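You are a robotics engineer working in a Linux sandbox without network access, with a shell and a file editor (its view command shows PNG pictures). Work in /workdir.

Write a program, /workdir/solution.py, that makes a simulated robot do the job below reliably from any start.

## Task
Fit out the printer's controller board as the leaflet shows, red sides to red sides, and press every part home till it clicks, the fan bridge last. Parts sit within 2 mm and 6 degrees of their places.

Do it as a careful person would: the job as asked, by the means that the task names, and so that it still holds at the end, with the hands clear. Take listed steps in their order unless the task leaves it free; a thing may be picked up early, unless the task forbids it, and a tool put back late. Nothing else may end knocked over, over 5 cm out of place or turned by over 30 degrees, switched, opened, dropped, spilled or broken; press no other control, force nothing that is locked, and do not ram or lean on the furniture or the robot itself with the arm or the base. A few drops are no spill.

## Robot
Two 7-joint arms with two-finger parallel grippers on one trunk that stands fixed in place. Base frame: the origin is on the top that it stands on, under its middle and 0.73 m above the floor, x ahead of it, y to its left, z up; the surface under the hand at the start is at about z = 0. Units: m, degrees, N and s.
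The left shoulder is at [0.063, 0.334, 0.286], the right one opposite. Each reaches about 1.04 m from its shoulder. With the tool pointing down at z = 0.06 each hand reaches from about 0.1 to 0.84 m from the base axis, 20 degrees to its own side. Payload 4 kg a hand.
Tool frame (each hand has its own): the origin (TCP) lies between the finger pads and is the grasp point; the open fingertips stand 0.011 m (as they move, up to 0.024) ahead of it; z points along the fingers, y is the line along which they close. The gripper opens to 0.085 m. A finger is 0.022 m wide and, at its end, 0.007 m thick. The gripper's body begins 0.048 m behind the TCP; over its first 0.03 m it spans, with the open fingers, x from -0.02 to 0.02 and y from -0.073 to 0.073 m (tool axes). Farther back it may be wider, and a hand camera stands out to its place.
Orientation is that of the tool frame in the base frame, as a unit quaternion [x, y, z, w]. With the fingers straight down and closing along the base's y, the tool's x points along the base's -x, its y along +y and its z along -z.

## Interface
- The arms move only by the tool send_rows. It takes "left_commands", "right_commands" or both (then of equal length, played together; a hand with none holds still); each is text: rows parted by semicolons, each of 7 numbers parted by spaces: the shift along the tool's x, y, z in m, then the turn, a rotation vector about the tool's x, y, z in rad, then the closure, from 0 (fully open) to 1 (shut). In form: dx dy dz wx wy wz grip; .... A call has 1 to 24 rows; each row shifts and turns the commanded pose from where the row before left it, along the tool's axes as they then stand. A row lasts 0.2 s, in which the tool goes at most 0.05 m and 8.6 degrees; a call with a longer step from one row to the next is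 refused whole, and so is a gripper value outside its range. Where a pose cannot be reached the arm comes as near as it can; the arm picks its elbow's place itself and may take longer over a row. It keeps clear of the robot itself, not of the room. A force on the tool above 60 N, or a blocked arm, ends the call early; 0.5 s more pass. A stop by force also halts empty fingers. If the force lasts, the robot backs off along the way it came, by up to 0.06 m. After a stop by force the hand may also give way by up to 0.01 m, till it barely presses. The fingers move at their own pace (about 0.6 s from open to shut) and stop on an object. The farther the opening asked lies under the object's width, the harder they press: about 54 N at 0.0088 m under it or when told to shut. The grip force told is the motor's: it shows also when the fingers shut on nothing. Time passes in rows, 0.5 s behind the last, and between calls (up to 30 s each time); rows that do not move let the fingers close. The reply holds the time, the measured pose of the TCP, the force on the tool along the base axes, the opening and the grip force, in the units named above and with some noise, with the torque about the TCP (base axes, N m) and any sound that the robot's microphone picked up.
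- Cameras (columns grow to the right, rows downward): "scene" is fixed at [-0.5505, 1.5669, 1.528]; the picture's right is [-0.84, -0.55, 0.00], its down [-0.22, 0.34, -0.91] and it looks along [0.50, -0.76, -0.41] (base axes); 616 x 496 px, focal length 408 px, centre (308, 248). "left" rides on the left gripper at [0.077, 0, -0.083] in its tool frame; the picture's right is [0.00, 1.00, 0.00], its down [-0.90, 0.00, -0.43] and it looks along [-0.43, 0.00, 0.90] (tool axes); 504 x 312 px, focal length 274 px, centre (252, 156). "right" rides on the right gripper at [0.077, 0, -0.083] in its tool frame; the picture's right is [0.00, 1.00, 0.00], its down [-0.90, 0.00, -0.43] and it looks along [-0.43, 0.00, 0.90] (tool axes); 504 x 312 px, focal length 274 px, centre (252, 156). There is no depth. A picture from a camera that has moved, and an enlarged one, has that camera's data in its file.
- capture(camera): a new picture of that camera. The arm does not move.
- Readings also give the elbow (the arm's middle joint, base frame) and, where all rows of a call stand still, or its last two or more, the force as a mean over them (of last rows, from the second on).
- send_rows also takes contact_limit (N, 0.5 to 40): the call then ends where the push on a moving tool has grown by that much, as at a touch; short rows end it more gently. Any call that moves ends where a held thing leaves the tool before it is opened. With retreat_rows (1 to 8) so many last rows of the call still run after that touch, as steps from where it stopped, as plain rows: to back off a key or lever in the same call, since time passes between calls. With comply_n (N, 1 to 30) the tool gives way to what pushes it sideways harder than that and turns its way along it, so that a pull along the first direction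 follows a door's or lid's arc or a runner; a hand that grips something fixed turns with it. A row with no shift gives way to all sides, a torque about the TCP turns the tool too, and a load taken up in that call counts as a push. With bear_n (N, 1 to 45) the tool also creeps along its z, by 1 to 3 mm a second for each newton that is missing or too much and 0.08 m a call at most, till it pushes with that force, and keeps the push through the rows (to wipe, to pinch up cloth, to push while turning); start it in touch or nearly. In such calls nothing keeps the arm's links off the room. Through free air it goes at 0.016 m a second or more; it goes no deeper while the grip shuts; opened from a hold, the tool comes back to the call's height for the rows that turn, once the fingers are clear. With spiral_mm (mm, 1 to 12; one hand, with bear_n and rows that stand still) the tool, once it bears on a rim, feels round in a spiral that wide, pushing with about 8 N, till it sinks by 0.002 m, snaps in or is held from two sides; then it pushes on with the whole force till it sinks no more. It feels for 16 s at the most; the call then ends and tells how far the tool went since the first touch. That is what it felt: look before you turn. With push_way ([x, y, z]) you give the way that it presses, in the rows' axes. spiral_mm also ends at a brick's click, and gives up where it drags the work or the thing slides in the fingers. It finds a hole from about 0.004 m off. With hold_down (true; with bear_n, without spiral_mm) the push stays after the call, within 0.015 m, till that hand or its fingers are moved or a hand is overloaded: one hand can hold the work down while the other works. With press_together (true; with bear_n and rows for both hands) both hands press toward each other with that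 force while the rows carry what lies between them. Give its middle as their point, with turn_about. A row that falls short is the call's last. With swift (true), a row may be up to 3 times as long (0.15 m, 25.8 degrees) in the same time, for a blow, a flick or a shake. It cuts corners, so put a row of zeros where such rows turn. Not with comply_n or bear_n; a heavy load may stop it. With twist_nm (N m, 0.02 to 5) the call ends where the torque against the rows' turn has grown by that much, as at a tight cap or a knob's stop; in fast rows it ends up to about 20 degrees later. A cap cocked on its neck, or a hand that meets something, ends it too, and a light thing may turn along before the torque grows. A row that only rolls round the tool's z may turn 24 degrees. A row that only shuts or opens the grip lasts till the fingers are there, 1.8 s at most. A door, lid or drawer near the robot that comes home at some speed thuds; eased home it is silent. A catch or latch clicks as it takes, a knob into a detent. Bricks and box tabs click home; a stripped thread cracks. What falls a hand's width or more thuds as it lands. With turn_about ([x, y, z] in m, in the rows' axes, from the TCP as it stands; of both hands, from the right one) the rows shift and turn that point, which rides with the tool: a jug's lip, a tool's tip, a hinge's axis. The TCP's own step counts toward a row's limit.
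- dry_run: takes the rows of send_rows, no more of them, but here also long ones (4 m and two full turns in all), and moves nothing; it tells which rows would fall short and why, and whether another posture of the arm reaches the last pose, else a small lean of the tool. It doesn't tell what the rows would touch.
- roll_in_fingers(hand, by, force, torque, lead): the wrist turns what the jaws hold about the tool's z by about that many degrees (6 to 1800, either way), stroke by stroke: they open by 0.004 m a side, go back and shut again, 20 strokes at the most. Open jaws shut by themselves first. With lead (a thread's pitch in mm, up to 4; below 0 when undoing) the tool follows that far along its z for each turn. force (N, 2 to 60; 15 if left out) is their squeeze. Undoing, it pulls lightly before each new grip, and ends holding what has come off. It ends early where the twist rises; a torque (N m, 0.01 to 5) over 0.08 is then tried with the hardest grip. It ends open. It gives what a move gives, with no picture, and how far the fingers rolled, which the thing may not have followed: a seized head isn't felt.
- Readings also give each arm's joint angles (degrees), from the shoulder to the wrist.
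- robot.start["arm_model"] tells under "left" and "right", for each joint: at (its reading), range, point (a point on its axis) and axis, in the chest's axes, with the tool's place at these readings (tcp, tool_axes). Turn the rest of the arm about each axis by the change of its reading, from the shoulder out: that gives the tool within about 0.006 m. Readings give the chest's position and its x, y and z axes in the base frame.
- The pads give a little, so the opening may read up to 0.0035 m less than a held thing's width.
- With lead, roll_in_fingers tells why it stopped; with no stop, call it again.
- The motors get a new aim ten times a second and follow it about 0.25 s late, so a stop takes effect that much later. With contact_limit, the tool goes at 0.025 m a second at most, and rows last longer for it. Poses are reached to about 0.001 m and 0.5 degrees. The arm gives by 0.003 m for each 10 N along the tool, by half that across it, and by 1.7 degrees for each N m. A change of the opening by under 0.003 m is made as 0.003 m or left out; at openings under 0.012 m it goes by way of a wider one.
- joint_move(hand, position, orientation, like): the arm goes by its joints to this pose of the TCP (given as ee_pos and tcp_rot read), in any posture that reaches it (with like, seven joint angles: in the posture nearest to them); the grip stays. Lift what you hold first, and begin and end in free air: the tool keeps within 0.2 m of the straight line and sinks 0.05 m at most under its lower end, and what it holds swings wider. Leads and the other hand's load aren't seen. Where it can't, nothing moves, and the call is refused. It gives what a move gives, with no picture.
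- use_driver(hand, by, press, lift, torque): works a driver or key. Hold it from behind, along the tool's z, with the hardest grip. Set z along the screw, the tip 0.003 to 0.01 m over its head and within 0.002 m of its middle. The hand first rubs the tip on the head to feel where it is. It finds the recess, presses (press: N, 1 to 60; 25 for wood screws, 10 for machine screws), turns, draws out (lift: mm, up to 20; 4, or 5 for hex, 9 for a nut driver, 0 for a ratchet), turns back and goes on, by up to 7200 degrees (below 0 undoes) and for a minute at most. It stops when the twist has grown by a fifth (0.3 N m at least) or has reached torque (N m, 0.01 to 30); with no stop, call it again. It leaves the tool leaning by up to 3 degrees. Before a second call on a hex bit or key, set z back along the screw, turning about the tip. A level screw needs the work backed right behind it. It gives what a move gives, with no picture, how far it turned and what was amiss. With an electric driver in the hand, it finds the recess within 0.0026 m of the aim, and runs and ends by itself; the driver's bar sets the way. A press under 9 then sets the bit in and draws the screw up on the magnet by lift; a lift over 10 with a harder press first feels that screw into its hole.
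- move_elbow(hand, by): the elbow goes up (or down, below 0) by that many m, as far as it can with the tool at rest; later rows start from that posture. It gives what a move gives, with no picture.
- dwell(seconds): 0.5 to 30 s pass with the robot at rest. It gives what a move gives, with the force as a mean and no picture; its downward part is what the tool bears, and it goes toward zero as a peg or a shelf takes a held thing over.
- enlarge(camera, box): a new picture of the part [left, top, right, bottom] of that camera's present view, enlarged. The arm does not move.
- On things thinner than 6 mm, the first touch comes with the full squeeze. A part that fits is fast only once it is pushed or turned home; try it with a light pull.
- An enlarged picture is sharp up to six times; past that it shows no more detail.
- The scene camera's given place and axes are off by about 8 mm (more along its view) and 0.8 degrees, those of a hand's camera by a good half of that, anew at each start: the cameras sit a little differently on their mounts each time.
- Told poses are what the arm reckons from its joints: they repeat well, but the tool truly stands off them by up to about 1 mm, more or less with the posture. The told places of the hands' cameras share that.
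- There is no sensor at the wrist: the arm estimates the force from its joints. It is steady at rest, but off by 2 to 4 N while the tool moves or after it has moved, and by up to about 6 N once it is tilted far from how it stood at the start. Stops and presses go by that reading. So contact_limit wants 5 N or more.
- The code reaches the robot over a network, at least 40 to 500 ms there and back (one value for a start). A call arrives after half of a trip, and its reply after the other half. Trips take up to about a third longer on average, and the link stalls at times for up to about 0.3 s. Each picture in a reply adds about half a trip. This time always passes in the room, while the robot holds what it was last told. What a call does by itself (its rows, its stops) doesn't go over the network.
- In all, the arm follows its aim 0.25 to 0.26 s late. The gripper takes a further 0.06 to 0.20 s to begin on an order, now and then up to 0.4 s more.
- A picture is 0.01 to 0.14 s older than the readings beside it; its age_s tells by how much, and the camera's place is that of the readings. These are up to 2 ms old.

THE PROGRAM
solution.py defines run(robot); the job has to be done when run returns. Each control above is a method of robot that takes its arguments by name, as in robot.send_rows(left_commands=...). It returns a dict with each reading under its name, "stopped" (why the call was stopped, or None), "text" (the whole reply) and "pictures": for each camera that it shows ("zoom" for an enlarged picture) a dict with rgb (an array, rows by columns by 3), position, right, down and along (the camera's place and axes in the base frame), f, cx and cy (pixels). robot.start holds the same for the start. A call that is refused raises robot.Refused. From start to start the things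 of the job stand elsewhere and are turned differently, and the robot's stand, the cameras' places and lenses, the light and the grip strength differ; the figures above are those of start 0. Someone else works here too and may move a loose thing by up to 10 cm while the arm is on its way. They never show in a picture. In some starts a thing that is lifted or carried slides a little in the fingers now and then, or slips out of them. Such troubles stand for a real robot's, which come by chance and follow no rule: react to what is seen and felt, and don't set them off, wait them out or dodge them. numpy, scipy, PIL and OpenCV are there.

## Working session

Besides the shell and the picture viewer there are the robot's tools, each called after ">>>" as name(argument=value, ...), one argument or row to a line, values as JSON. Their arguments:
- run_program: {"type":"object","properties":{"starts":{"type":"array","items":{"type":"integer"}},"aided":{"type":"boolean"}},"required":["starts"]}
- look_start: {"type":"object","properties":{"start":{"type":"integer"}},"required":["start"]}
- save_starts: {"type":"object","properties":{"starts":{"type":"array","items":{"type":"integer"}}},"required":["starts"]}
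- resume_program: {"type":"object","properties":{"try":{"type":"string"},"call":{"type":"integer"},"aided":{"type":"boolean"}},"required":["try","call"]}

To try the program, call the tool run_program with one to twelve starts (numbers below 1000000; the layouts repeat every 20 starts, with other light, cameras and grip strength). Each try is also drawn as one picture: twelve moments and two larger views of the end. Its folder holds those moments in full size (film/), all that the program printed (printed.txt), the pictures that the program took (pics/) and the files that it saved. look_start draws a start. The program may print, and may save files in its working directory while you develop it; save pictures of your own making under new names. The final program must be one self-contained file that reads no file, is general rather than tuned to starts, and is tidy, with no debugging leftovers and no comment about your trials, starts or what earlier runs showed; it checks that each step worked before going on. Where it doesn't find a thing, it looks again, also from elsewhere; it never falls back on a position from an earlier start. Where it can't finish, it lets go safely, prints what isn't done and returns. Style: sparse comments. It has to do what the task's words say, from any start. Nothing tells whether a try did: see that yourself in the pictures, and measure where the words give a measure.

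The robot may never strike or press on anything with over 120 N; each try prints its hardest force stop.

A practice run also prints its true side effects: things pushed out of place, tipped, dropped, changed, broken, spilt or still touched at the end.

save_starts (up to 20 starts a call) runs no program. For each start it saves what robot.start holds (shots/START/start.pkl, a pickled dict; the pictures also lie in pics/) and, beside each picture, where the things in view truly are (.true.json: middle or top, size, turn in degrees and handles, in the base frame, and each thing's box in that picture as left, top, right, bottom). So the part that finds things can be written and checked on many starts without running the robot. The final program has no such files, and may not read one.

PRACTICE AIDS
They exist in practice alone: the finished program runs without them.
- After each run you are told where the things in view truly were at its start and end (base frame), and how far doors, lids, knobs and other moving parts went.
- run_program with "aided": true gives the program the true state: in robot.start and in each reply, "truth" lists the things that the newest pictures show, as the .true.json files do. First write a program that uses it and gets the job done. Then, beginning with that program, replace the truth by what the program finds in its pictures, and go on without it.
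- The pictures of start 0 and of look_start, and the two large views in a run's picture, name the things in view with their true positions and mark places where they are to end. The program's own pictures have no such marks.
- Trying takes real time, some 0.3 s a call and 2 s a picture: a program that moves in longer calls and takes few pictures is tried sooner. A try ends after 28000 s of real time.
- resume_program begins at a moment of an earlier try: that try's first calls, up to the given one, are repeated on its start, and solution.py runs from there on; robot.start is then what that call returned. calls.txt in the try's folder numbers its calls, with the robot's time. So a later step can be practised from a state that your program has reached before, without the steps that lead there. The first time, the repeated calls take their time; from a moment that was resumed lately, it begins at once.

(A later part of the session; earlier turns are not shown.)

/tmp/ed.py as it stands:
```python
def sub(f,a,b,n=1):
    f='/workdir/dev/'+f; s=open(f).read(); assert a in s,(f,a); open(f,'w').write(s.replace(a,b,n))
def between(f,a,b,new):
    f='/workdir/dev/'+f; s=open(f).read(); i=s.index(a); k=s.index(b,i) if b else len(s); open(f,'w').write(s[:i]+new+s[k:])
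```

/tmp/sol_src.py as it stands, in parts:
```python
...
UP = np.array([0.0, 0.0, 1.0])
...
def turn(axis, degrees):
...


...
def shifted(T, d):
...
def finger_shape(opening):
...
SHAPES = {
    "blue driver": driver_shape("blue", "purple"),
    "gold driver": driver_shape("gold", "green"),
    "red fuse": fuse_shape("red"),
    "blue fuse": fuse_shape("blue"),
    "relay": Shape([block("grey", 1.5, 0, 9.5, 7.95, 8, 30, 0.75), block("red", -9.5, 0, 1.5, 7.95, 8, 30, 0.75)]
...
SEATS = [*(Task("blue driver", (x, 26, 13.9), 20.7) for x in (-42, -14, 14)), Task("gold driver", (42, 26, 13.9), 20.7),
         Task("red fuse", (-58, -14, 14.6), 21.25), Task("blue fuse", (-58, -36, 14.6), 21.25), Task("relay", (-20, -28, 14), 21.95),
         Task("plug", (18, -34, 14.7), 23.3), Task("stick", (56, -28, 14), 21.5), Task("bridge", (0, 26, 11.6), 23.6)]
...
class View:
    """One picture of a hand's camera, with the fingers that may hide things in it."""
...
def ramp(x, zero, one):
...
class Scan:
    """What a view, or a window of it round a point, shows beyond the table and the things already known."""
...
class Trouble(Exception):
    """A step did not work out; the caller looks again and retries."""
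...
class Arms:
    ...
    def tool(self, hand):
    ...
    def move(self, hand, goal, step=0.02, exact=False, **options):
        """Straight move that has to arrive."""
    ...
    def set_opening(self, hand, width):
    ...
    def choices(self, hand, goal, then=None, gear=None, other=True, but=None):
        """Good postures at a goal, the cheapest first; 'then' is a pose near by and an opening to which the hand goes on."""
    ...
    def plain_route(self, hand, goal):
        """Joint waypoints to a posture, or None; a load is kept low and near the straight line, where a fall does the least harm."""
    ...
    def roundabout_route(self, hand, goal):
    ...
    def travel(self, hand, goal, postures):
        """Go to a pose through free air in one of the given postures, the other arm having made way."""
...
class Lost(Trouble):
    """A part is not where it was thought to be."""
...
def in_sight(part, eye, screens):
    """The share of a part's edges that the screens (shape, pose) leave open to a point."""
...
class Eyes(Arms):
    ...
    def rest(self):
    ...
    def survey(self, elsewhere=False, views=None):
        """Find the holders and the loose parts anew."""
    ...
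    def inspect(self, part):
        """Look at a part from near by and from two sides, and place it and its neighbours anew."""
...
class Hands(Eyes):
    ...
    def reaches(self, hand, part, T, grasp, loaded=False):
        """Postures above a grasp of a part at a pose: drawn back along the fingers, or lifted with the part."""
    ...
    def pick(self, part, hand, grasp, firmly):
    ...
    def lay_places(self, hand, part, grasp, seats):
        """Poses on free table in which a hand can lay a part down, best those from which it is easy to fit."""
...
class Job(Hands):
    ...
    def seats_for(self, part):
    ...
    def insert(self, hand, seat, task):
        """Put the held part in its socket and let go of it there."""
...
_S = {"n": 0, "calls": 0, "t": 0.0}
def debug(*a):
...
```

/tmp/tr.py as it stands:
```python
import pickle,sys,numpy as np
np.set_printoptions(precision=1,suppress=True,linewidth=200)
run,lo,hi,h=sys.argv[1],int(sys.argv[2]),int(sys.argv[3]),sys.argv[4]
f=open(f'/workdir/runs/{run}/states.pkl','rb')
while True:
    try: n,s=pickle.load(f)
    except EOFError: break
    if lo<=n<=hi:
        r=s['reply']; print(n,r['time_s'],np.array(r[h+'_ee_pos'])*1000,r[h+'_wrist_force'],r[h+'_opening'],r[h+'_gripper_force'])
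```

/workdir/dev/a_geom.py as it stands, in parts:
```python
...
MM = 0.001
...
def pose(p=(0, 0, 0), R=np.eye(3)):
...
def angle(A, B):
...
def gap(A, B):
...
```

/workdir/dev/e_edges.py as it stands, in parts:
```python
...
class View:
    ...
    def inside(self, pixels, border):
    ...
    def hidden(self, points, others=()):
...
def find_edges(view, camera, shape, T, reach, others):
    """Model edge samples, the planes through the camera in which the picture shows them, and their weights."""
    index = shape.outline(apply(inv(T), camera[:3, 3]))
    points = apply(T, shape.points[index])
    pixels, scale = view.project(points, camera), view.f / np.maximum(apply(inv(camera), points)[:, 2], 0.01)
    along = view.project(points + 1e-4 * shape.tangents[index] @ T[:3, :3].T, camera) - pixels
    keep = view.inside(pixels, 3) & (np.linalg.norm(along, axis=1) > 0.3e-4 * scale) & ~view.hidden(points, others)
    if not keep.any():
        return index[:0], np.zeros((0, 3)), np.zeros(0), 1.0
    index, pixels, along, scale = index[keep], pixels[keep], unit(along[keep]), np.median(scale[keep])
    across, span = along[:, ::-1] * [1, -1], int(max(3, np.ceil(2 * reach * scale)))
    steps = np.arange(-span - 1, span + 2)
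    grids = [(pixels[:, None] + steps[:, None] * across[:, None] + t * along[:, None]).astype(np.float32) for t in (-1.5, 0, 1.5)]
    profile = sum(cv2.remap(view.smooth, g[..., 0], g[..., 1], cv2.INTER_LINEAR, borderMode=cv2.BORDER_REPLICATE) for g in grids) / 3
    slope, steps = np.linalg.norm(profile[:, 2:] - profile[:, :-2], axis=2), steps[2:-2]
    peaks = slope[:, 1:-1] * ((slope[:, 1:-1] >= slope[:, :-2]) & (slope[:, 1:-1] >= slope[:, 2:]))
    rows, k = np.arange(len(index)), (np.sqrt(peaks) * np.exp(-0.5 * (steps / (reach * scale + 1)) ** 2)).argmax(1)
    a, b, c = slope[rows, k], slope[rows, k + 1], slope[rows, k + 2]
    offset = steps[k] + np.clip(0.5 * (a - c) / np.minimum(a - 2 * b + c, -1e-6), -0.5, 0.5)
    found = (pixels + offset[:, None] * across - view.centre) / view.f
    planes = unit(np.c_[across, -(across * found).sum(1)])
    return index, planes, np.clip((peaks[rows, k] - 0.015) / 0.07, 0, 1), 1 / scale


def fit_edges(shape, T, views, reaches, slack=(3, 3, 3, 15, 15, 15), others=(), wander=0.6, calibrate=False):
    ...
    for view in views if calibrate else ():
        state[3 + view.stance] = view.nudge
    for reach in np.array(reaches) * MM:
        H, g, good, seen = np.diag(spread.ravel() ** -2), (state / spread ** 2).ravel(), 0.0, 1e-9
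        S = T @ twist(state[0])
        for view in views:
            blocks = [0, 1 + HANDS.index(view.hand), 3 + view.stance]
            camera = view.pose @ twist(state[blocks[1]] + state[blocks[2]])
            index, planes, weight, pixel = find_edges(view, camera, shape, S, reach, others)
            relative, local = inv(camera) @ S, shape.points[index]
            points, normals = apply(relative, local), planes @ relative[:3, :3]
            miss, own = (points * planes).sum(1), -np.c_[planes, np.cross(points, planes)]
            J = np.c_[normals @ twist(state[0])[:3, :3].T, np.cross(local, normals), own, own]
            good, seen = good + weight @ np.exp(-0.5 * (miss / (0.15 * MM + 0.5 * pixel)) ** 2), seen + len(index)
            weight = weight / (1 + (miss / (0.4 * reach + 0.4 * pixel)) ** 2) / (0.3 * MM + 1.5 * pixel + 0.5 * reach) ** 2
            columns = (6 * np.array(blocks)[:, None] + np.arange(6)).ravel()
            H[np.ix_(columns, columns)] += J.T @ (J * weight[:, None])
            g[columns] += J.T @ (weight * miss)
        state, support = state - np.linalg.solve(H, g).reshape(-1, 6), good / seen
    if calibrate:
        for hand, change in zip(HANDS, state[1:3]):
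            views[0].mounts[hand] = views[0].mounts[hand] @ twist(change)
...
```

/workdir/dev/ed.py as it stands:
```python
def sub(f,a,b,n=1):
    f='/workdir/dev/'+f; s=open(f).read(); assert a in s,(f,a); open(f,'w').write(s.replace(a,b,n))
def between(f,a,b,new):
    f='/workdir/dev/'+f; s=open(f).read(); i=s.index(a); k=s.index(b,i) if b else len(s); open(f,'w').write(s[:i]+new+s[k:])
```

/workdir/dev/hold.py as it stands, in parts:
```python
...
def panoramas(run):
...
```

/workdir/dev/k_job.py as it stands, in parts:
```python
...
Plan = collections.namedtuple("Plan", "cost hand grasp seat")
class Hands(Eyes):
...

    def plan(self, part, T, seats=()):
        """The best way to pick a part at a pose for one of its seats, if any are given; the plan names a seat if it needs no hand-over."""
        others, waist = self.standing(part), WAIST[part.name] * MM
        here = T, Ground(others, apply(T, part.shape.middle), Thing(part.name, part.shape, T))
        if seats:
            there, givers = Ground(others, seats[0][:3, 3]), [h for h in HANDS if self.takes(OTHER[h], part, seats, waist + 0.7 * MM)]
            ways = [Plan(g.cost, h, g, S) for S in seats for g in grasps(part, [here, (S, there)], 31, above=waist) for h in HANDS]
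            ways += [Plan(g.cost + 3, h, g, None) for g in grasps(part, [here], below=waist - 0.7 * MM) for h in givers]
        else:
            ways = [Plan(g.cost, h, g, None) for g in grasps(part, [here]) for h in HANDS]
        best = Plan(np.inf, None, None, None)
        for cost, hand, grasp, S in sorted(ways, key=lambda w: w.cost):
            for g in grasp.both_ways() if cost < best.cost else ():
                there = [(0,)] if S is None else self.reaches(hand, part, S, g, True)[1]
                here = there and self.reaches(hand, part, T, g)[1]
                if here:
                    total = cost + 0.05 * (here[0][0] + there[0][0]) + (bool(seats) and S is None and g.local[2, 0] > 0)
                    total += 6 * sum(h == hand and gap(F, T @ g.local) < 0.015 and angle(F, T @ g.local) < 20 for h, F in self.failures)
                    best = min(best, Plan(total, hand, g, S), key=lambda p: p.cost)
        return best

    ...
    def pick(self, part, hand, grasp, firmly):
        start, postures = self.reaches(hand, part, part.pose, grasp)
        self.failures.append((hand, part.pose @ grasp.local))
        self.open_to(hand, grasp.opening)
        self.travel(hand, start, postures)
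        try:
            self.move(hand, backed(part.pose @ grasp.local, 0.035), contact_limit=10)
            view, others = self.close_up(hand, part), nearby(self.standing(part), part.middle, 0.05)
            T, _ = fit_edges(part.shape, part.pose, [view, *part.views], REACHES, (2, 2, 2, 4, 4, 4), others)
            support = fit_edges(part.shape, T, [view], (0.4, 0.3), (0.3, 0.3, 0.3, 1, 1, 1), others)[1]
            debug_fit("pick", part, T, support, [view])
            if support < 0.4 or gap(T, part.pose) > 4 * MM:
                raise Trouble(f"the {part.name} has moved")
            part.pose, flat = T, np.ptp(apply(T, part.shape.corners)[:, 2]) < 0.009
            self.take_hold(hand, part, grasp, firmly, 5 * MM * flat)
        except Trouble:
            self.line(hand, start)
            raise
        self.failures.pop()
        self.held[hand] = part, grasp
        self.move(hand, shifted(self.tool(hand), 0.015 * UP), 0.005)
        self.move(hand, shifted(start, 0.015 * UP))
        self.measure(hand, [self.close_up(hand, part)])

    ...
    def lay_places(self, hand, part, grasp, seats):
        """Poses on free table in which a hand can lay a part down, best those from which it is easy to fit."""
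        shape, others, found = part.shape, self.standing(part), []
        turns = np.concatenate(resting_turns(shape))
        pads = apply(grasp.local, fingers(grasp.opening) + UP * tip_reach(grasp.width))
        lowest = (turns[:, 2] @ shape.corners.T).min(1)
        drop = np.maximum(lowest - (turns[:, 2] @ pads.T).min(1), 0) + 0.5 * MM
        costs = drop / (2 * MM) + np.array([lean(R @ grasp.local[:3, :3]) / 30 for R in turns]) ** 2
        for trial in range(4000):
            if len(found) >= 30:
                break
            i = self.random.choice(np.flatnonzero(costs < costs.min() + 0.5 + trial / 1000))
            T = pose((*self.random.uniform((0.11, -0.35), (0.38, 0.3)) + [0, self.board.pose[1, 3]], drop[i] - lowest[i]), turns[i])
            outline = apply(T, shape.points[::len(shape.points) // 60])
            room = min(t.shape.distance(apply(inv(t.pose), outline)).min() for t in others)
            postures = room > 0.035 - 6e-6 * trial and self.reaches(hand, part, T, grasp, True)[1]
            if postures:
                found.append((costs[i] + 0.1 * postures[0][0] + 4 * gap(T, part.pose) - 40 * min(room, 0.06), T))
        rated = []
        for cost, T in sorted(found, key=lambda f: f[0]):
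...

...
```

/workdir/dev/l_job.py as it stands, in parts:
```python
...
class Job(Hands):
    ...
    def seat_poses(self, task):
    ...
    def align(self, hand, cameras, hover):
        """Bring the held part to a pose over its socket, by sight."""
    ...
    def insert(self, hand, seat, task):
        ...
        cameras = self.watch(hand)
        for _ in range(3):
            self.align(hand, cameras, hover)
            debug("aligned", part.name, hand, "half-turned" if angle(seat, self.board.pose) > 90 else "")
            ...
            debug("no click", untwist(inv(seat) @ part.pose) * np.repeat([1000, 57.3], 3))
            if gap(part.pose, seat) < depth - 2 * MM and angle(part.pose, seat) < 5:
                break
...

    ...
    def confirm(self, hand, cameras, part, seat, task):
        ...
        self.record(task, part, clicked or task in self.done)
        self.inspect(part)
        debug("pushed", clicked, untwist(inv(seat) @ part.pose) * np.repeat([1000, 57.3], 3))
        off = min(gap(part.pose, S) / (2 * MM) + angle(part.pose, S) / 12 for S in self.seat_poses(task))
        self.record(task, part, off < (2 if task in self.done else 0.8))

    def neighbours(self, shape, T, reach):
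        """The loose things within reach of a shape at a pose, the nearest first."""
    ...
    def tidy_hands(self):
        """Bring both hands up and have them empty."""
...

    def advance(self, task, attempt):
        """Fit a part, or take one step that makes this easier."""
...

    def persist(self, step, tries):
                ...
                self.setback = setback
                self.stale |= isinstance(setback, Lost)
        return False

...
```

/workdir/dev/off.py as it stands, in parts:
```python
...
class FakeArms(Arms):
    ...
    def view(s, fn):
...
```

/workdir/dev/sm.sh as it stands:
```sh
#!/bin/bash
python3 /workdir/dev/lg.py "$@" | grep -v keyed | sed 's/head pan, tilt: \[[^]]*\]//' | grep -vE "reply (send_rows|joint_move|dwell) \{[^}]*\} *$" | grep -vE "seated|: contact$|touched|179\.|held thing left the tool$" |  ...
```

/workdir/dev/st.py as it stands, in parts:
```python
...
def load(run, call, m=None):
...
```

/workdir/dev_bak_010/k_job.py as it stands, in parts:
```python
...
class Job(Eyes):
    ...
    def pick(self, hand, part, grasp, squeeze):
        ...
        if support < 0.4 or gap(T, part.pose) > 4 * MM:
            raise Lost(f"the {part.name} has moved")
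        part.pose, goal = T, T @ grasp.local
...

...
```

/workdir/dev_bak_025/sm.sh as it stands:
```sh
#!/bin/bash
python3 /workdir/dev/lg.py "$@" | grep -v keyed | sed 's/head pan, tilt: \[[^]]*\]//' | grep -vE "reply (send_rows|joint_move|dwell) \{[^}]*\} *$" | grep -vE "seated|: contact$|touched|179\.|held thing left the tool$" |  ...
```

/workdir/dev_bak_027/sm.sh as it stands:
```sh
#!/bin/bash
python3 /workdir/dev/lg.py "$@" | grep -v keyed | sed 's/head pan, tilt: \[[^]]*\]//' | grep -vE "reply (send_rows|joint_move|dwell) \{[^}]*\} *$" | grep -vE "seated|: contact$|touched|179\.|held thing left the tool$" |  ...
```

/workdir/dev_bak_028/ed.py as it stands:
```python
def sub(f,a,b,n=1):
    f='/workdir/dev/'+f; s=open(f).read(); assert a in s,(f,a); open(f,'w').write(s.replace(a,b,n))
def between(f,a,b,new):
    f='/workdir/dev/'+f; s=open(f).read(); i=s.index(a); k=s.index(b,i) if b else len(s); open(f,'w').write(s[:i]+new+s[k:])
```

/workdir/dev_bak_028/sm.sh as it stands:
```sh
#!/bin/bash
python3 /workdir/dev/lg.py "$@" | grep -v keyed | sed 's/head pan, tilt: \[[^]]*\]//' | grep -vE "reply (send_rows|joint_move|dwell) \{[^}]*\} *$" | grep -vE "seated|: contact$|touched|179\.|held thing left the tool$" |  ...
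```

```bash
cd /workdir; cat > /tmp/t1.py <<'E'
import sys,time; sys.path.insert(0,'/workdir/dev'); import st, numpy as np
m,job=st.load('028_start39',592)
part,g=job.held['right']
for k in range(4):
    t=time.time(); L=job.lay_places('right',part,g,job.seats_for(part)); print(len(L),time.time()-t,[(T[:3,3]*1000).round() for T in L])
    for T in L:
        start,P=job.reaches('right',part,T,g,True)
        print('  ',[(job.plain_route('right',q) is not None, job.roundabout_route('right',q) is not None) for _,q in P[:2]])
E
python3 /tmp/t1.py; W=230 dev/sm.sh 028_start24 | grep -v "spot\|register\|holder [0-9]" | cut -c1-200 | tail -42
```

```text
5 13.446030616760254 [array([ 360., -226.,    0.]), array([ 343., -214.,    0.]), array([ 359., -212.,    0.]), array([120., -76.,   0.]), array([122., -95.,   0.])]
   [(True, True), (True, True)]
   [(True, True), (True, True)]
   [(True, True), (True, True)]
   [(True, True), (True, True)]
   [(True, True), (True, True)]
5 13.830458164215088 [array([ 378., -119.,    0.]), array([128., -78.,   0.]), array([346., 272.,   0.]), array([ 369., -217.,    0.]), array([333., 268.,   0.])]
   [(True, True), (True, True)]
   [(True, True), (True, True)]
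   [(True, True), (True, True)]
   [(True, True), (True, True)]
   [(True, True), (True, True)]
5 13.58200216293335 [array([124., -88.,   0.]), array([312., 272.,   0.]), array([225., 273.,   0.]), array([ 363., -218.,    0.]), array([ 363., -239.,    0.])]
   [(True, True), (True, True)]
   [(True, True), (True, True)]
   [(True, True), (True, True)]
   [(True, True), (True, True)]
   [(True, True), (True, True)]
5 13.551311731338501 [array([120., -82.,   0.]), array([204., 272.,   0.]), array([375., 152.,   0.]), array([380., 259.,   0.]), array([129., 222.,   0.])]
   [(True, True), (True, True)]
   [(True, True), (True, True)]
   [(True, True), (True, True)]
   [(False, True), (False, True)]
   [(True, True), (True, True)]
645 #26 survey bridge[367,61,22] plug[124,167,7] relay[147,44,8] blue f[317,-17,2] stick[340,243,27] blue d[71,244,8]
652 aside blue driver [0.071 0.244 0.007] 2.2045 right 0.0139 0.0229 12.8444
674 lay blue driver right [ 0.127 -0.082 0.009]
686 #30 inspect blue driver 0.8 change [ 1.8 0.2 2.4 0.6 -21.5 -0.0]
686 plan blue driver [ 0.126 -0.084 0.007] 5.1 left 0.0203 0.0293 13.29 True
698 #31 pick blue driver 0.0 change [ 0.0 0.1 0.0 -0.0 0.0 -0.0]
699 TROUBLE the blue driver has moved
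712 #32 inspect blue driver 0.0 change [ 5.9 8.1 8.7 57.1 81.7 -104.2]
712 TROUBLE the blue driver is not where it was
801 #33 survey bridge[367,61,22] plug[124,167,8] blue f[317,-17,3] relay[147,44,9] stick[340,243,27] blue d[73,-63,8] gold d[147,389,7]
810 aside blue driver [ 0.072 -0.063 0.008] 2.806 left 0.0203 0.0293 28.1994
832 lay blue driver left [ 0.127 -0.121 0.009]
850 #37 inspect blue driver 0.8 change [ 2.0 -1.8 2.1 -2.8 -22.0 -0.1]
850 plan blue driver [ 0.128 -0.119 0.007] 5.1 left 0.0203 0.0293 13.4973 True
908 #42 held blue driver 0.6 change [-0.2 -0.4 0.2 0.1 1.0 0.3]
934  reply send_rows {} right hand out of reach, approached as far as the arm can: row 3 (row 3: the arm would meet the other arm; short by 0.007 m and 0.0 degrees) | 
947 #45 inspect gold driver 0.7 change [ 0.0 1.7 -0.1 0.8 -2.0 6.7 ]
947 aside gold driver [0.149 0.39 0.008] 4.182 left 0.0203 0.0293 46.9304
966 lay gold driver left [0.352 0.342 0.011]
978 plan gold driver [0.353 0.343 0.011] 3.6 left 0.0151 0.0241 0.1838 True
1259 #56 survey bridge[367,61,22] plug[125,167,7] relay[147,44,8] blue f[317,-17,2] stick[340,243,26] red fu[289,-12,9]
1265 aside red fuse [ 0.288 -0.011 0.01 ] 3.0682 right 0.0182 0.0242 4.3771
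1279 lay red fuse right [ 0.146 -0.115 0.015]
1291 #60 inspect red fuse 0.9 change [-2.0 18.3 22.3 93.1 7.4 6.5]
1291 plan red fuse [ 0.155 -0.116 0.002] 10.5 left 0.0182 0.0272 3.2755 True
1346 #65 held red fuse 0.6 change [-0.8 0.6 -0.2 0.0 0.0 0.0]
1383 aside blue fuse [ 0.317 -0.016 0.003] 7.9053 right 0.0189 0.0225 41.4654
1401 lay blue fuse right [ 0.272 -0.235 0.003]
1414 plan blue fuse [ 0.272 -0.235 0.002] 10.6 left 0.0182 0.0272 3.7111 True
1507 plan relay [0.147 0.045 0.008] 3.6 right 0.022 0.031 2.1415 True
1596 plan plug [0.124 0.168 0.007] 3.6 right 0.021 0.03 0.4164 True
1638 TROUBLE the right arm cannot make way
1645 lay plug left [0.12 0.076 0.011]
1664 plan plug [0.121 0.077 0.011] 0.3 right 0.0142 0.0232 0.3546 False
1687 #95 held plug 0.5 change [ 0.5 -0.8 0.3 -0.9 0.1 -0.3]
1728 #98 inspect stick 0.6 change [ 3.1 -0.1 -3.0 2.2 0.5 -175.3]
1728 plan stick [0.341 0.246 0.023] 0.3 left 0.0074 0.0164 1.644 False
1741 #100 held stick 0.7 change [-2.0 0.5 -0.6 -0.2 1.3 0.0]
1751 #101 held stick 0.6 change [ 4.1 -0.0 5.6 -0.2 -0.3 -0.1]
1799 plan bridge [0.367 0.061 0.022] 0.3 right 0.04 0.049 0.1946 False
1823 #108 held bridge 0.6 change [-0.6 -0.0 0.1 -0.3 0.0 0.1]
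1829 #109 held bridge 0.5 change [ 0.3 0.0 -0.0 0.1 -0.0 -0.0]
```

```bash
cd /workdir; cat > /tmp/t1.py <<'E'
import sys,time; sys.path.insert(0,'/workdir/dev'); import st, numpy as np
m,job=st.load('028_start39',593)
part,g=job.held['right']
print([(t.name,t.loose,(t.middle*1000).round()) for t in job.things])
for k in range(2):
    t=time.time(); L=job.lay_places('right',part,g,job.seats_for(part)); print(len(L),time.time()-t,[(T[:3,3]*1000).round() for T in L])
    for T in L:
        start,P=job.reaches('right',part,T,g,True)
        print('  ',[(job.plain_route('right',q) is not None, job.roundabout_route('right',q) is not None) for _,q in P[:2]])
E
python3 /tmp/t1.py; sed -n 588,600p runs/028_start39/calls.txt; python3 /tmp/tr.py 028_start39 590 600 right
```

```text
[('wall', False, array([  504., -1576.,   107.])), ('robot', False, array([ 30.,   0., 145.])), ('robot', False, array([ -5.,   0., 108.])), ('board', False, array([260., -26.,  12.])), ('neighbours', False, array([ 290., -645.,   52.])), ('leaflet', False, array([549., -26., 107.])), ('holder', False, array([267., 163.,   8.])), ('holder', False, array([ 197., -259.,    8.])), ('relay', True, array([ 330., -306.,    7.])), ('plug', True, array([ 182., -301.,   11.])), ('stick', True, array([323., 170.,  25.])), ('blue fuse', True, array([ 399., -103.,    3.])), ('red fuse', True, array([ 275., -100.,    4.])), ('blue driver', False, array([286., -40.,  25.])), ('blue driver', False, array([286.,  16.,  25.])), ('gold driver', True, array([146., 119.,   7.])), ('blue driver', False, array([286., -12.,  25.])), ('bridge', True, array([373.,   3., 122.]))]
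5 13.35286021232605 [array([ 343., -214.,    0.]), array([ 360., -226.,    0.]), array([ 359., -212.,    0.]), array([198., 270.,   0.]), array([122., -95.,   0.])]
   [(True, True), (True, True)]
   [(True, True), (True, True)]
   [(True, True), (True, True)]
   [(True, True), (True, True)]
   [(True, True), (True, True)]
5 13.092769861221313 [array([ 378., -119.,    0.]), array([346., 272.,   0.]), array([128., -78.,   0.]), array([ 369., -217.,    0.]), array([333., 268.,   0.])]
   [(True, True), (True, True)]
   [(True, True), (True, True)]
   [(True, True), (True, True)]
   [(True, True), (True, True)]
   [(True, True), (True, True)]
588 1583.3 s send_rows
589 1585.0 s send_rows
590 1586.6 s send_rows
591 1588.5 s send_rows
592 1588.6 s enlarge
593 1597.9 s joint_move
594 1602.4 s send_rows
595 1604.4 s send_rows
596 1606.1 s send_rows
597 1608.0 s send_rows
598 1609.4 s send_rows
599 1611.4 s send_rows
600 1613.0 s joint_move
590 1586.6 [372.3   6.8  71.5] [-4.6, -1.4, 1.0] 0.04 53.6
591 1588.5 [372.    6.5 132.2] [-0.9, -0.7, 0.8] 0.04 54.3
592 1588.5 [372.    6.5 132.2] [-0.9, -0.7, 0.8] 0.04 54.3
593 1597.9 [373.6   6.3 157. ] [-1.8, 2.0, 0.9] 0.04 53.4
594 1602.4 [373.5   6.4  71.6] [-1.6, -0.1, 2.0] 0.04 53.4
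595 1604.4 [373.5   6.5  57.7] [-1.1, 0.8, 3.7] 0.04 53.0
596 1606.1 [373.5   6.6  57.7] [-0.2, -0.2, 3.1] 0.0487 0.0
597 1608.0 [373.5   6.4  87.3] [-0.6, 1.4, 1.8] 0.0487 0.0
598 1609.4 [374.1   5.9 127.3] [-1.5, 1.2, 2.5] 0.0487 0.0
599 1611.4 [374.2   5.9 127.4] [-1.5, 1.1, 2.7] 0.0853 0.1
600 1613.0 [399.3 -73.8 122.5] [-2.3, 0.3, 2.8] 0.0853 0.1
```

```bash
cd /workdir/dev; python3 - <<'E'
from ed import *
sub('e_edges.py','''    """Model edge samples, the planes through the camera in which the picture shows them, and their weights."""''',
'''    """Model edge samples, the planes through the camera in which they show, their weights, a pixel's size, and how many are due."""''')
sub('e_edges.py','''    keep = view.inside(pixels, 3) & (np.linalg.norm(along, axis=1) > 0.3e-4 * scale) & ~view.hidden(points, others)
    if not keep.any():
        return index[:0], np.zeros((0, 3)), np.zeros(0), 1.0
''','''    framed = view.inside(pixels, 3) & (np.linalg.norm(along, axis=1) > 0.3e-4 * scale)
    keep = framed & ~view.hidden(points, others)
    due = max(keep.sum(), 0.2 * framed.sum())
    if not keep.any():
        return index[:0], np.zeros((0, 3)), np.zeros(0), 1.0, due
''')
sub('e_edges.py','''0, 1), 1 / scale
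''','''0, 1), 1 / scale, due
''')
sub('e_edges.py','index, planes, weight, pixel = find','index, planes, weight, pixel, due = find')
sub('e_edges.py','seen + len(index)','seen + due')
sub('k_job.py','raise Trouble(f"the {part.name} has moved")','raise Lost(f"the {part.name} has moved")')
sub('k_job.py','''                    total += 6 * sum(h == hand and gap(F, T @ g.local) < 0.015 and angle(F, T @ g.local) < 20 for h, F in self.failures)
                    best = min(best, Plan(total, hand, g, S), key=lambda p: p.cost)
''','''                    best = min(best, Plan(total + self.misgivings(hand, T @ g.local), hand, g, S), key=lambda p: p.cost)
''')
sub('k_job.py','''    def plan(self, part, T, seats=()):''','''    def misgivings(self, hand, goal):
        """The cost of gripping where it has failed before: along the same line, and more with the same hand and pose."""
        alike = [(h, T) for h, T in self.failures if gap(T, goal) < 0.015 and abs(T[:3, 1] @ goal[:3, 1]) > 0.94]
        return sum(3 + 3 * (h == hand and angle(T, goal) < 20) for h, T in alike)

    def plan(self, part, T, seats=()):''')
sub('k_job.py','''            postures = room > 0.035 - 6e-6 * trial and self.reaches(hand, part, T, grasp, True)[1]
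''','''            elsewhere = np.linalg.norm((T - part.pose)[:2, 3]) > shape.radius
            postures = elsewhere and room > 0.035 - 6e-6 * trial and self.reaches(hand, part, T, grasp, True)[1]
''')
sub('l_job.py','''        for _ in range(3):
            self.align(hand, cameras, hover)''','''        for proud in (4 * MM, depth - 2 * MM, depth - 1.5 * MM):
            self.align(hand, cameras, hover)''')
sub('l_job.py','gap(part.pose, seat) < depth - 2 * MM and','gap(part.pose, seat) < proud and')
sub('l_job.py','off < (2 if task in self.done else 0.8)','off < (2.6 if task in self.done else 0.8)')
sub('l_job.py','''self.stale |= isinstance(setback, Lost)''','''self.stale |= isinstance(setback, Lost) or attempt % 4 == 2''')
E
sed -n 1,64p a_geom.py | head -70
```

```text
"""Fits out the printer's controller board.

The hand cameras find the board and the loose parts by matching box models of them to colours and edges.
Each part is picked up, handed to the other hand where it has to be set upright, brought over its socket
by sight and pressed in till it clicks. After any setback the robot looks again and plans anew.
"""
import collections
import functools
import itertools

import cv2
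import numpy as np
from scipy.spatial import ConvexHull
from scipy.spatial.transform import Rotation

MM = 0.001
UP = np.array([0.0, 0.0, 1.0])


# ---------------------------------------------------------------- poses (4 x 4 matrices)

def pose(p=(0, 0, 0), R=np.eye(3)):
    T = np.eye(4)
    T[:3, :3], T[:3, 3] = R, p
    return T


def turn(axis, degrees):
    return Rotation.from_rotvec(np.radians(degrees) * unit(axis)).as_matrix()


def twist(v):
    return pose(v[:3], Rotation.from_rotvec(v[3:]).as_matrix())


def untwist(T):
    return np.r_[T[:3, 3], Rotation.from_matrix(T[:3, :3]).as_rotvec()]


def inv(T):
    return pose(-T[:3, :3].T @ T[:3, 3], T[:3, :3].T)


def apply(T, points):
    return np.asarray(points) @ T[:3, :3].T + T[:3, 3]


def shifted(T, d):
    return pose(T[:3, 3] + d, T[:3, :3])


def unit(v):
    v = np.asarray(v, float)
    return v / np.maximum(np.linalg.norm(v, axis=-1, keepdims=True), 1e-12)


def angle(A, B):
    return np.degrees(np.arccos(np.clip((np.trace(A[:3, :3].T @ B[:3, :3]) - 1) / 2, -1, 1)))


def gap(A, B):
    return np.linalg.norm(A[:3, 3] - B[:3, 3])
```

```bash
cd /workdir/dev; python3 - <<'E'
from ed import *
sub('l_job.py','attempt % 4 == 2','attempt % 4 == 1')
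between('l_job.py','    def advance(self','        self.inspect(part)\n        if part.name != task.name','''    def loose(self, name):
        return [t for t in self.things if t.loose and t.name == name]

    def advance(self, task, attempt):
        """Fit a part, or take one step that makes this easier."""
        self.tidy_hands()
        if self.stale or not self.loose(task.name):
            self.survey(elsewhere=not self.stale or attempt % 4 == 3)
            self.stale = False
        seats, parts = self.seat_poses(task), self.loose(task.name)
        # A part that stays missing may lie under the bridge.
        in_the_way = self.neighbours(SHAPES[task.name], seats[0], 0.02) if parts else self.loose("bridge") * (attempt % 3 == 2)
        if not parts + in_the_way:
            raise Trouble(f"no {task.name} is to be seen")
        part = in_the_way[0] if in_the_way else min(parts, key=lambda p: self.plan(p, p.pose, seats).cost)
        for bridge in self.loose("bridge"):
            part = bridge if in_sight(part, part.middle + UP, [(bridge.shape, bridge.pose)]) < 0.7 else part
''')
E
grep -n "bridge" ../runs/028_start18/log.txt | cut -c1-200; cat /tmp/probe_drag.py | head -30; sed -n 60,75p l_job.py >/dev/null; awk -F'[][ ]' '$2>=905 && $2<=945' ../runs/028_start18/log.txt | cut -c1-120 | tail -12
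```

```text
16:[128 227s] #1 survey [('leaflet', [525, 10, 107], 20), ('holder', [286, -214, 8], 0), ('holder', [307, 185, 8], 0), ('bridge', [145, -8, 21], 0), ('relay', [365, 12, 8], 90), ('plug', [363, -52, 8]
363:[945 1785s] #75 inspect bridge 0.71 change [-0.336  0.368 -0.33   0.086 -0.043  0.05 ]
364:[945 1785s] plan bridge [ 0.144 -0.009  0.021] 0.4 right 0.04 0.049 0.0881 False
365:[949 1794s] #76 pick bridge 0.68 change [0.07  0.714 0.252 0.099 0.016 0.003]
368:[958 1809s] #77 held bridge 0.72 change [-0.403  0.21   0.02  -0.015  0.102 -0.269]
372:[967 1830s] #78 held bridge 0.72 change [ 0.169 -0.678 -0.077 -0.09  -0.033  0.051]
375:[973 1837s] #79 held bridge 0.7 change [ 0.114  0.348  0.188  0.238 -0.039  0.069]
376:[977 1844s] aligned bridge right half-turned
403:[1002 1876s] #80 seated bridge 0.7 change [-0.033 -0.026 -0.09   0.04  -0.027 -0.015]

def probe(j):
    real = Hands.fingertip_stance
    for name, slant, ahead in (("red fuse", 55, 0.005), ("blue fuse", 30, 0.01), ("blue driver", 55, 0.005), ("gold driver", 30, 0.005), ("plug", 30, 0.01), ("red fuse", 30, 0.015)):
        try:
            p = max((t for t in j.things if t.loose and t.name == name), key=lambda t: min(o.shape.distance(apply(inv(o.pose), t.middle[None]))[0] for o in j.standing(t)))
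            j.inspect(p)
            before = p.middle
            Hands.fingertip_stance = lambda self, part, path, slants=(0,): real(self, part, path + ahead * unit(path[-1] - path[0]), (slant,))
            way = j.drag_way(p)
            Hands.fingertip_stance = real
            if not way:
                debug("no way", name); continue
            j.drag(p, *way)
            j.inspect(p)
            debug("RESULT", name, slant, way[0] * 1000, (p.middle - before) * 1000)
        except Trouble as e:
            debug("TROUBLE", e)
            j.tidy_hands()
    rng = np.random.default_rng(0)
    for name, az, g in (("red fuse", 10, 2), ("red fuse", -50, 1), ("red fuse", 85, 4), ("blue driver", -20, 3), ("blue driver", 40, 8), ("plug", 0, 5), ("relay", 70, 2), ("relay", -30, 6), ("red fuse", 35, 0), ("stick", -60, 8)):
        sh = SHAPES[name]
        turns = np.concatenate(resting_turns(sh))
        if name == "red fuse": turns = np.array([R for R in turns if abs(R[2, 1]) > 0.9])
        R = turns[rng.integers(len(turns))]
        for r in np.arange(0.045, 0.1, 0.0005):
            T = resting(sh, 0, 0)(placed(R[None], sh.middle, r * turn(UP, az)[:, 0]))[0]
            if np.hypot(*apply(T, sh.points)[:, :2].T).min() > 0.045 + g * MM: break
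        p = Thing(name, sh, T); j.things.append(p)
        try:
[926 1744s]   press [-0.215  0.059  2.995] [-2.7 -2.3 18.1] 0
[927 1746s]   press [-0.115  0.059  2.895] [-3.1 -2.3 21. ] 0
[928 1747s]   reply send_rows {} head pan, tilt: [14.8, 59.9] | heard: snap
[928 1747s]   press [-0.215  0.459 -0.205] [-2.3 -1.8 18.6] 1
[929 1748s]   reply send_rows {} head pan, tilt: [14.8, 59.9]
[929 1748s]   press [-0.115  0.459 -0.205] [-2.8 -2.9 24.1] 1
[930 1750s]   eased [-0.215  0.559 -0.205] [ 0.4 -0.9  0.1]
[933 1753s] register right 0.89 [-0.01   0.182 -0.195]
[934 1753s] register left 0.88 [ 0.035 -0.317 -0.207]
[934 1753s] #74 seated stick 0.9 change [-0.278 -0.056  0.019  0.713 -0.26  -0.278]
[945 1785s] #75 inspect bridge 0.71 change [-0.336  0.368 -0.33   0.086 -0.043  0.05 ]
[945 1785s] plan bridge [ 0.144 -0.009  0.021] 0.4 right 0.04 0.049 0.0881 False
```

```bash
cd /workdir; cat > /tmp/probe_drop.py <<'E'

_ds = debug_survey
def debug_survey(job, views):
    _ds(job, views)
    _pickle.dump([(v.hand, cv2.imencode(".png", v.rgb)[1], v.f, v.centre, v.pose, [(s.lo[0, 1] * 2, P) for s, P in v.fingers], v.gain) for v in views], open(f"pan{_S['n']:03d}.pkl", "wb"))

def probe(j):
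    rng = np.random.default_rng(SEED)
    seats = j.seat_poses(SEATS[-1])
    for k, share in enumerate(SHARES):
        try:
            p = j.loose("bridge")[0]
            j.inspect(p)
            cost, hand, grasp, seat = j.plan(p, p.pose, seats)
            j.pick(p, hand, grasp, True)
            home = pose(((0.144, 0.37)[k % 2], j.board.pose[1, 3] + rng.uniform(-0.05, 0.05), 0), turn(UP, rng.uniform(-20, 20)) @ seat[:3, :3])
            T = pose(home[:3, 3] + share * (seat - home)[:3, 3], home[:3, :3])
            start, postures = j.reaches(hand, p, shifted(T, 0.01 * UP), grasp, True)
            j.travel(hand, start, j.choices(hand, start))
            debug("DROP", k, share, p.pose[:3, 3])
            j.held[hand] = None
            j.set_opening(hand, 0.046)
            j.rest()
            j.move(hand, shifted(j.tool(hand), 0.1 * UP))
            j.things.remove(p)
            j.survey()
        except (Trouble, IndexError) as e:
            debug("TROUBLE", repr(e))
            break
SEED, SHARES = 0, (0, 0, 1, 0.5, 0.3, 0.8, 0.6, 0.3)
E
python3 dev/st.py 028_start18 945 /tmp/probe_drop.py
```

```text
(no output)
```

>>> resume_program(
  try="028_start18",
  call=945,
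)

```text
start 18: the program ran to its end; ended at 1975 s after 79 calls; force stops 0; side effects: none; picture: runs/030_start18/film.png
truly, at the start (base frame, m): blue motor driver middle [0.281, 0.066, 0.012], turned -106.0 degrees; blue motor driver middle [0.257, 0.289, 0.007], turned -147.0 degrees; gold motor driver middle [0.041, 0.117, 0.007], turned -106.0 degrees; red fuse middle [0.274, -0.301, 0.002], turned 20.0 degrees; grey relay middle [0.364, 0.011, 0.008], turned 60.0 degrees; green terminal plug middle [0.362, -0.053, 0.007], turned 131.0 degrees; memory stick middle [0.361, 0.191, 0.028], turned -84.0 degrees; fan bridge middle [0.144, -0.009, 0.022], turned 78.0 degrees; controller leaflet middle [0.503, 0.01, 0.133], turned -92.0 degrees; driver holder middle [0.306, 0.185, 0.008], turned -84.0 degrees; gearbox leaflet middle [0.731, -0.005, 0.133], turned 90.0 degrees; fuse holder middle [0.285, -0.215, 0.008], turned -90.0 degrees
truly, at the end (base frame, m): blue motor driver middle [0.286, -0.011, 0.025], turned -90.0 degrees; blue motor driver middle [0.286, -0.039, 0.025], turned -90.0 degrees; blue motor driver middle [0.286, 0.017, 0.026], turned -90.0 degrees; gold motor driver middle [0.283, -0.063, 0.023], turned -94.0 degrees; red fuse middle [0.246, 0.033, 0.024], turned 90.0 degrees; blue fuse middle [0.224, 0.033, 0.024], turned -90.0 degrees; grey relay middle [0.232, -0.005, 0.029], turned -90.0 degrees; green terminal plug middle [0.226, -0.043, 0.025], turned -90.0 degrees; memory stick middle [0.232, -0.081, 0.032], turned -89.0 degrees; fan bridge middle [0.166, -0.015, 0.02], turned 87.0 degrees; fuse holder middle [0.285, -0.215, 0.008], turned -90.0 degrees; controller leaflet middle [0.503, 0.01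, 0.133], turned -92.0 degrees; new drive gear middle [0.25, -0.455, 0.01], turned -90.0 degrees; black thumb nut middle [0.28, -0.566, 0.083], turned -90.0 degrees
```

```bash
cd /workdir; grep -v spot runs/030_start18/log.txt | cut -c1-250; ls runs/030_start18; python3 -c "
import cv2,glob
im=cv2.imread(sorted(glob.glob('runs/030_start18/f*survey.jpg'))[-1]); cv2.imwrite('pics/v.png',cv2.resize(im,None,fx=0.7,fy=0.7,interpolation=cv2.INTER_AREA))"
```

```text
[946 1784s]   reply send_rows {} head pan, tilt: [14.8, 59.9]
[952 1798s] #1 inspect bridge 0.71 change [ 0.136  0.652  0.316  0.025 -0.005 -0.014]
[956 1813s] #2 pick bridge 0.69 change [-0.114 -0.249 -0.17   0.027  0.033  0.011]
[961 1822s] touched right False 0.0 0.506
[962 1824s] grip right 0.04 0.0399 52.6 [ 0.506 -0.222 -0.406]
[965 1827s] #3 held bridge 0.72 change [ 0.226  0.644  0.119  0.5   -0.319 -0.324]
[966 1829s] DROP 0 0 [ 0.144 -0.011  0.11 ]
[967 1831s]   reply send_rows {} head pan, tilt: [14.8, 59.9] | heard: thud
[968 1832s]   reply dwell {} head pan, tilt: [14.8, 59.9]
[999 1914s] holder 20846.2416 [ 0.286 -0.216  0.   ]
[999 1914s] holder 18429.8737 [0.309 0.186 0.   ]
[1024 1973s] #4 survey [('leaflet', [525, 10, 107], 20), ('holder', [286, -214, 8], 0), ('holder', [307, 185, 8], 0)]
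[1024 1973s] TROUBLE IndexError('list index out of range')
calls.txt
f001.pkl
f001_inspect.jpg
f002.pkl
f002_pick.jpg
f003.pkl
f003_held.jpg
f004_survey.jpg
film
film.png
log.txt
pan004.pkl
pics
printed.txt
solution.py
states.pkl
things004.pkl
```

View /workdir/pics/v.png

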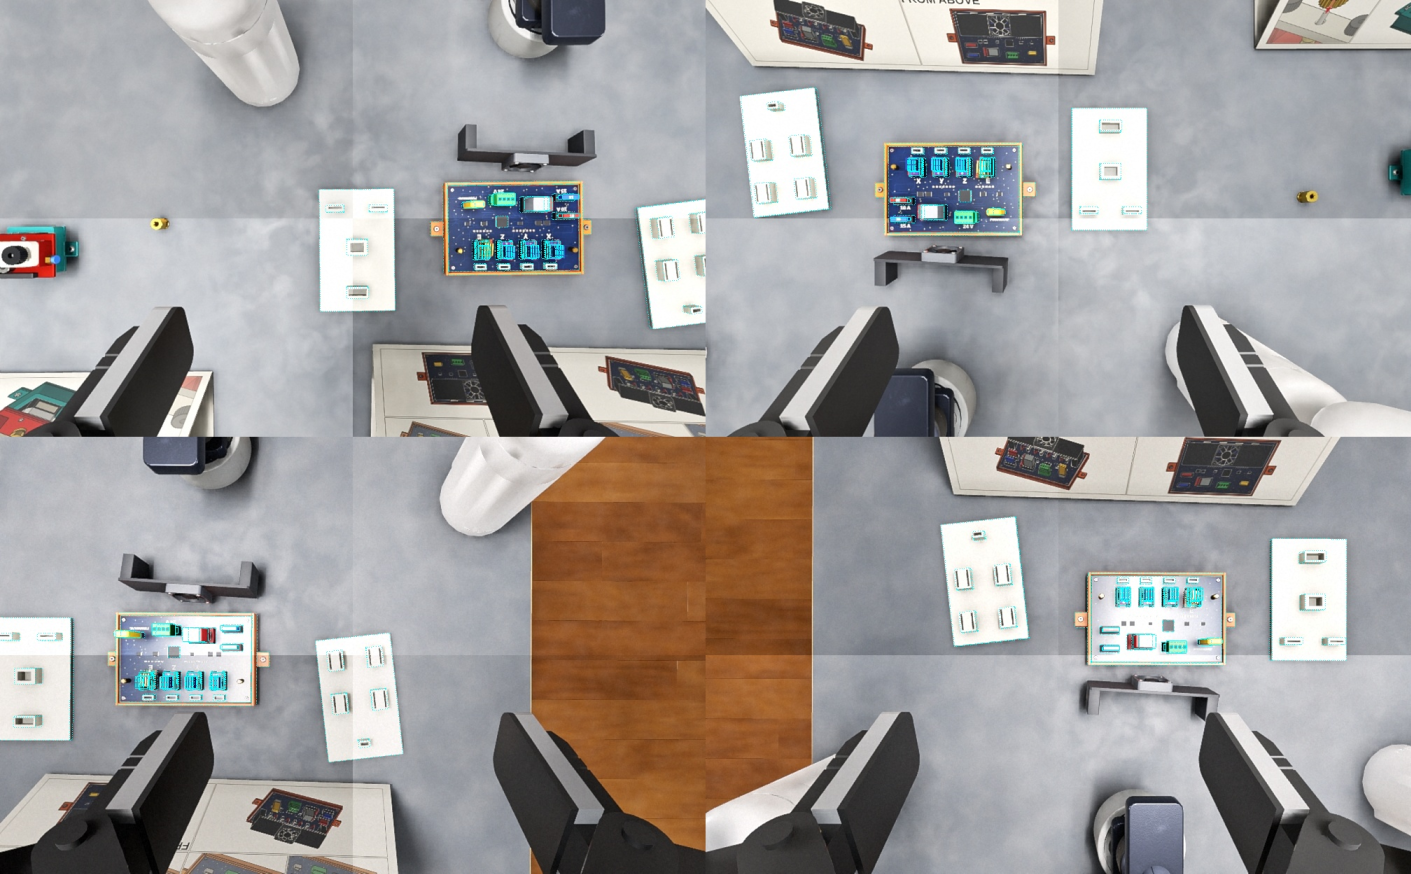

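```bash
cd /workdir; cat > dev/br.py <<'E'
import sys, glob, pickle, numpy as np, cv2, time, types
sys.path.insert(0,'/workdir/dev'); import st, hold
m=hold.m
def pans(f):
    run=f.split('/')[-2]; n=f[-7:-4]
    call=next(int(l[1:].split()[0]) for l in open(f'/workdir/runs/{run}/log.txt') if f'#{int(n)} survey' in l)
    _,job=st.load(run,call-1,m)
    return job,[mk(x) for x in pickle.load(open(f,'rb'))]
def mk(x):
    hand,png,f,centre,P,fing,gain=x
    v=m.View.__new__(m.View); v.hand=hand; v.mounts={h:np.eye(4) for h in m.HANDS}; v.rgb=cv2.imdecode(png,1); v.f=f; v.centre=centre
    v.size=np.array(v.rgb.shape[1::-1]); v.told=P; v.fingers=[(m.finger_shape(w),T) for w,T in fing]; v.gain=gain; v.nudge=np.zeros(6)
    v.smooth=cv2.GaussianBlur(np.sqrt(v.rgb.astype(np.float32)/255),(0,0),0.9)
    return v
def case(a):
    return pans('/workdir/runs/'+a) if a.endswith('pkl') else hold.panoramas(a)
E
cat > /tmp/t1.py <<'E'
import sys; sys.path.insert(0,'/workdir/dev'); from br import *
rows=[]
for a in ['030_start18/pan004.pkl','025_start17','028_start16','028_start14']:
    job,views=case(a)
    ims=[]
    for v in views:
        s=m.Scan(v)
        top,low=s.rgb.max(2),s.rgb.min(2)
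        plain=m.ramp((top-low)/(top+25),0.24,0.12)
        table=s.known*m.ramp(top,90,120)
        level=cv2.GaussianBlur(top*table,(0,0),25)/(cv2.GaussianBlur(table,(0,0),25)+1e-3)
        e=plain*(0.3*m.ramp(top/level,1.5,1.2)+0.7*m.ramp(top/level,0.95,0.65))
        ims.append(np.uint8(255*e))
    rows.append(np.hstack(ims))
cv2.imwrite('/workdir/pics/v.png',np.vstack(rows))
E
python3 /tmp/t1.py
```

```text
/tmp/t1.py:12: RuntimeWarning: divide by zero encountered in divide
  e=plain*(0.3*m.ramp(top/level,1.5,1.2)+0.7*m.ramp(top/level,0.95,0.65))
```

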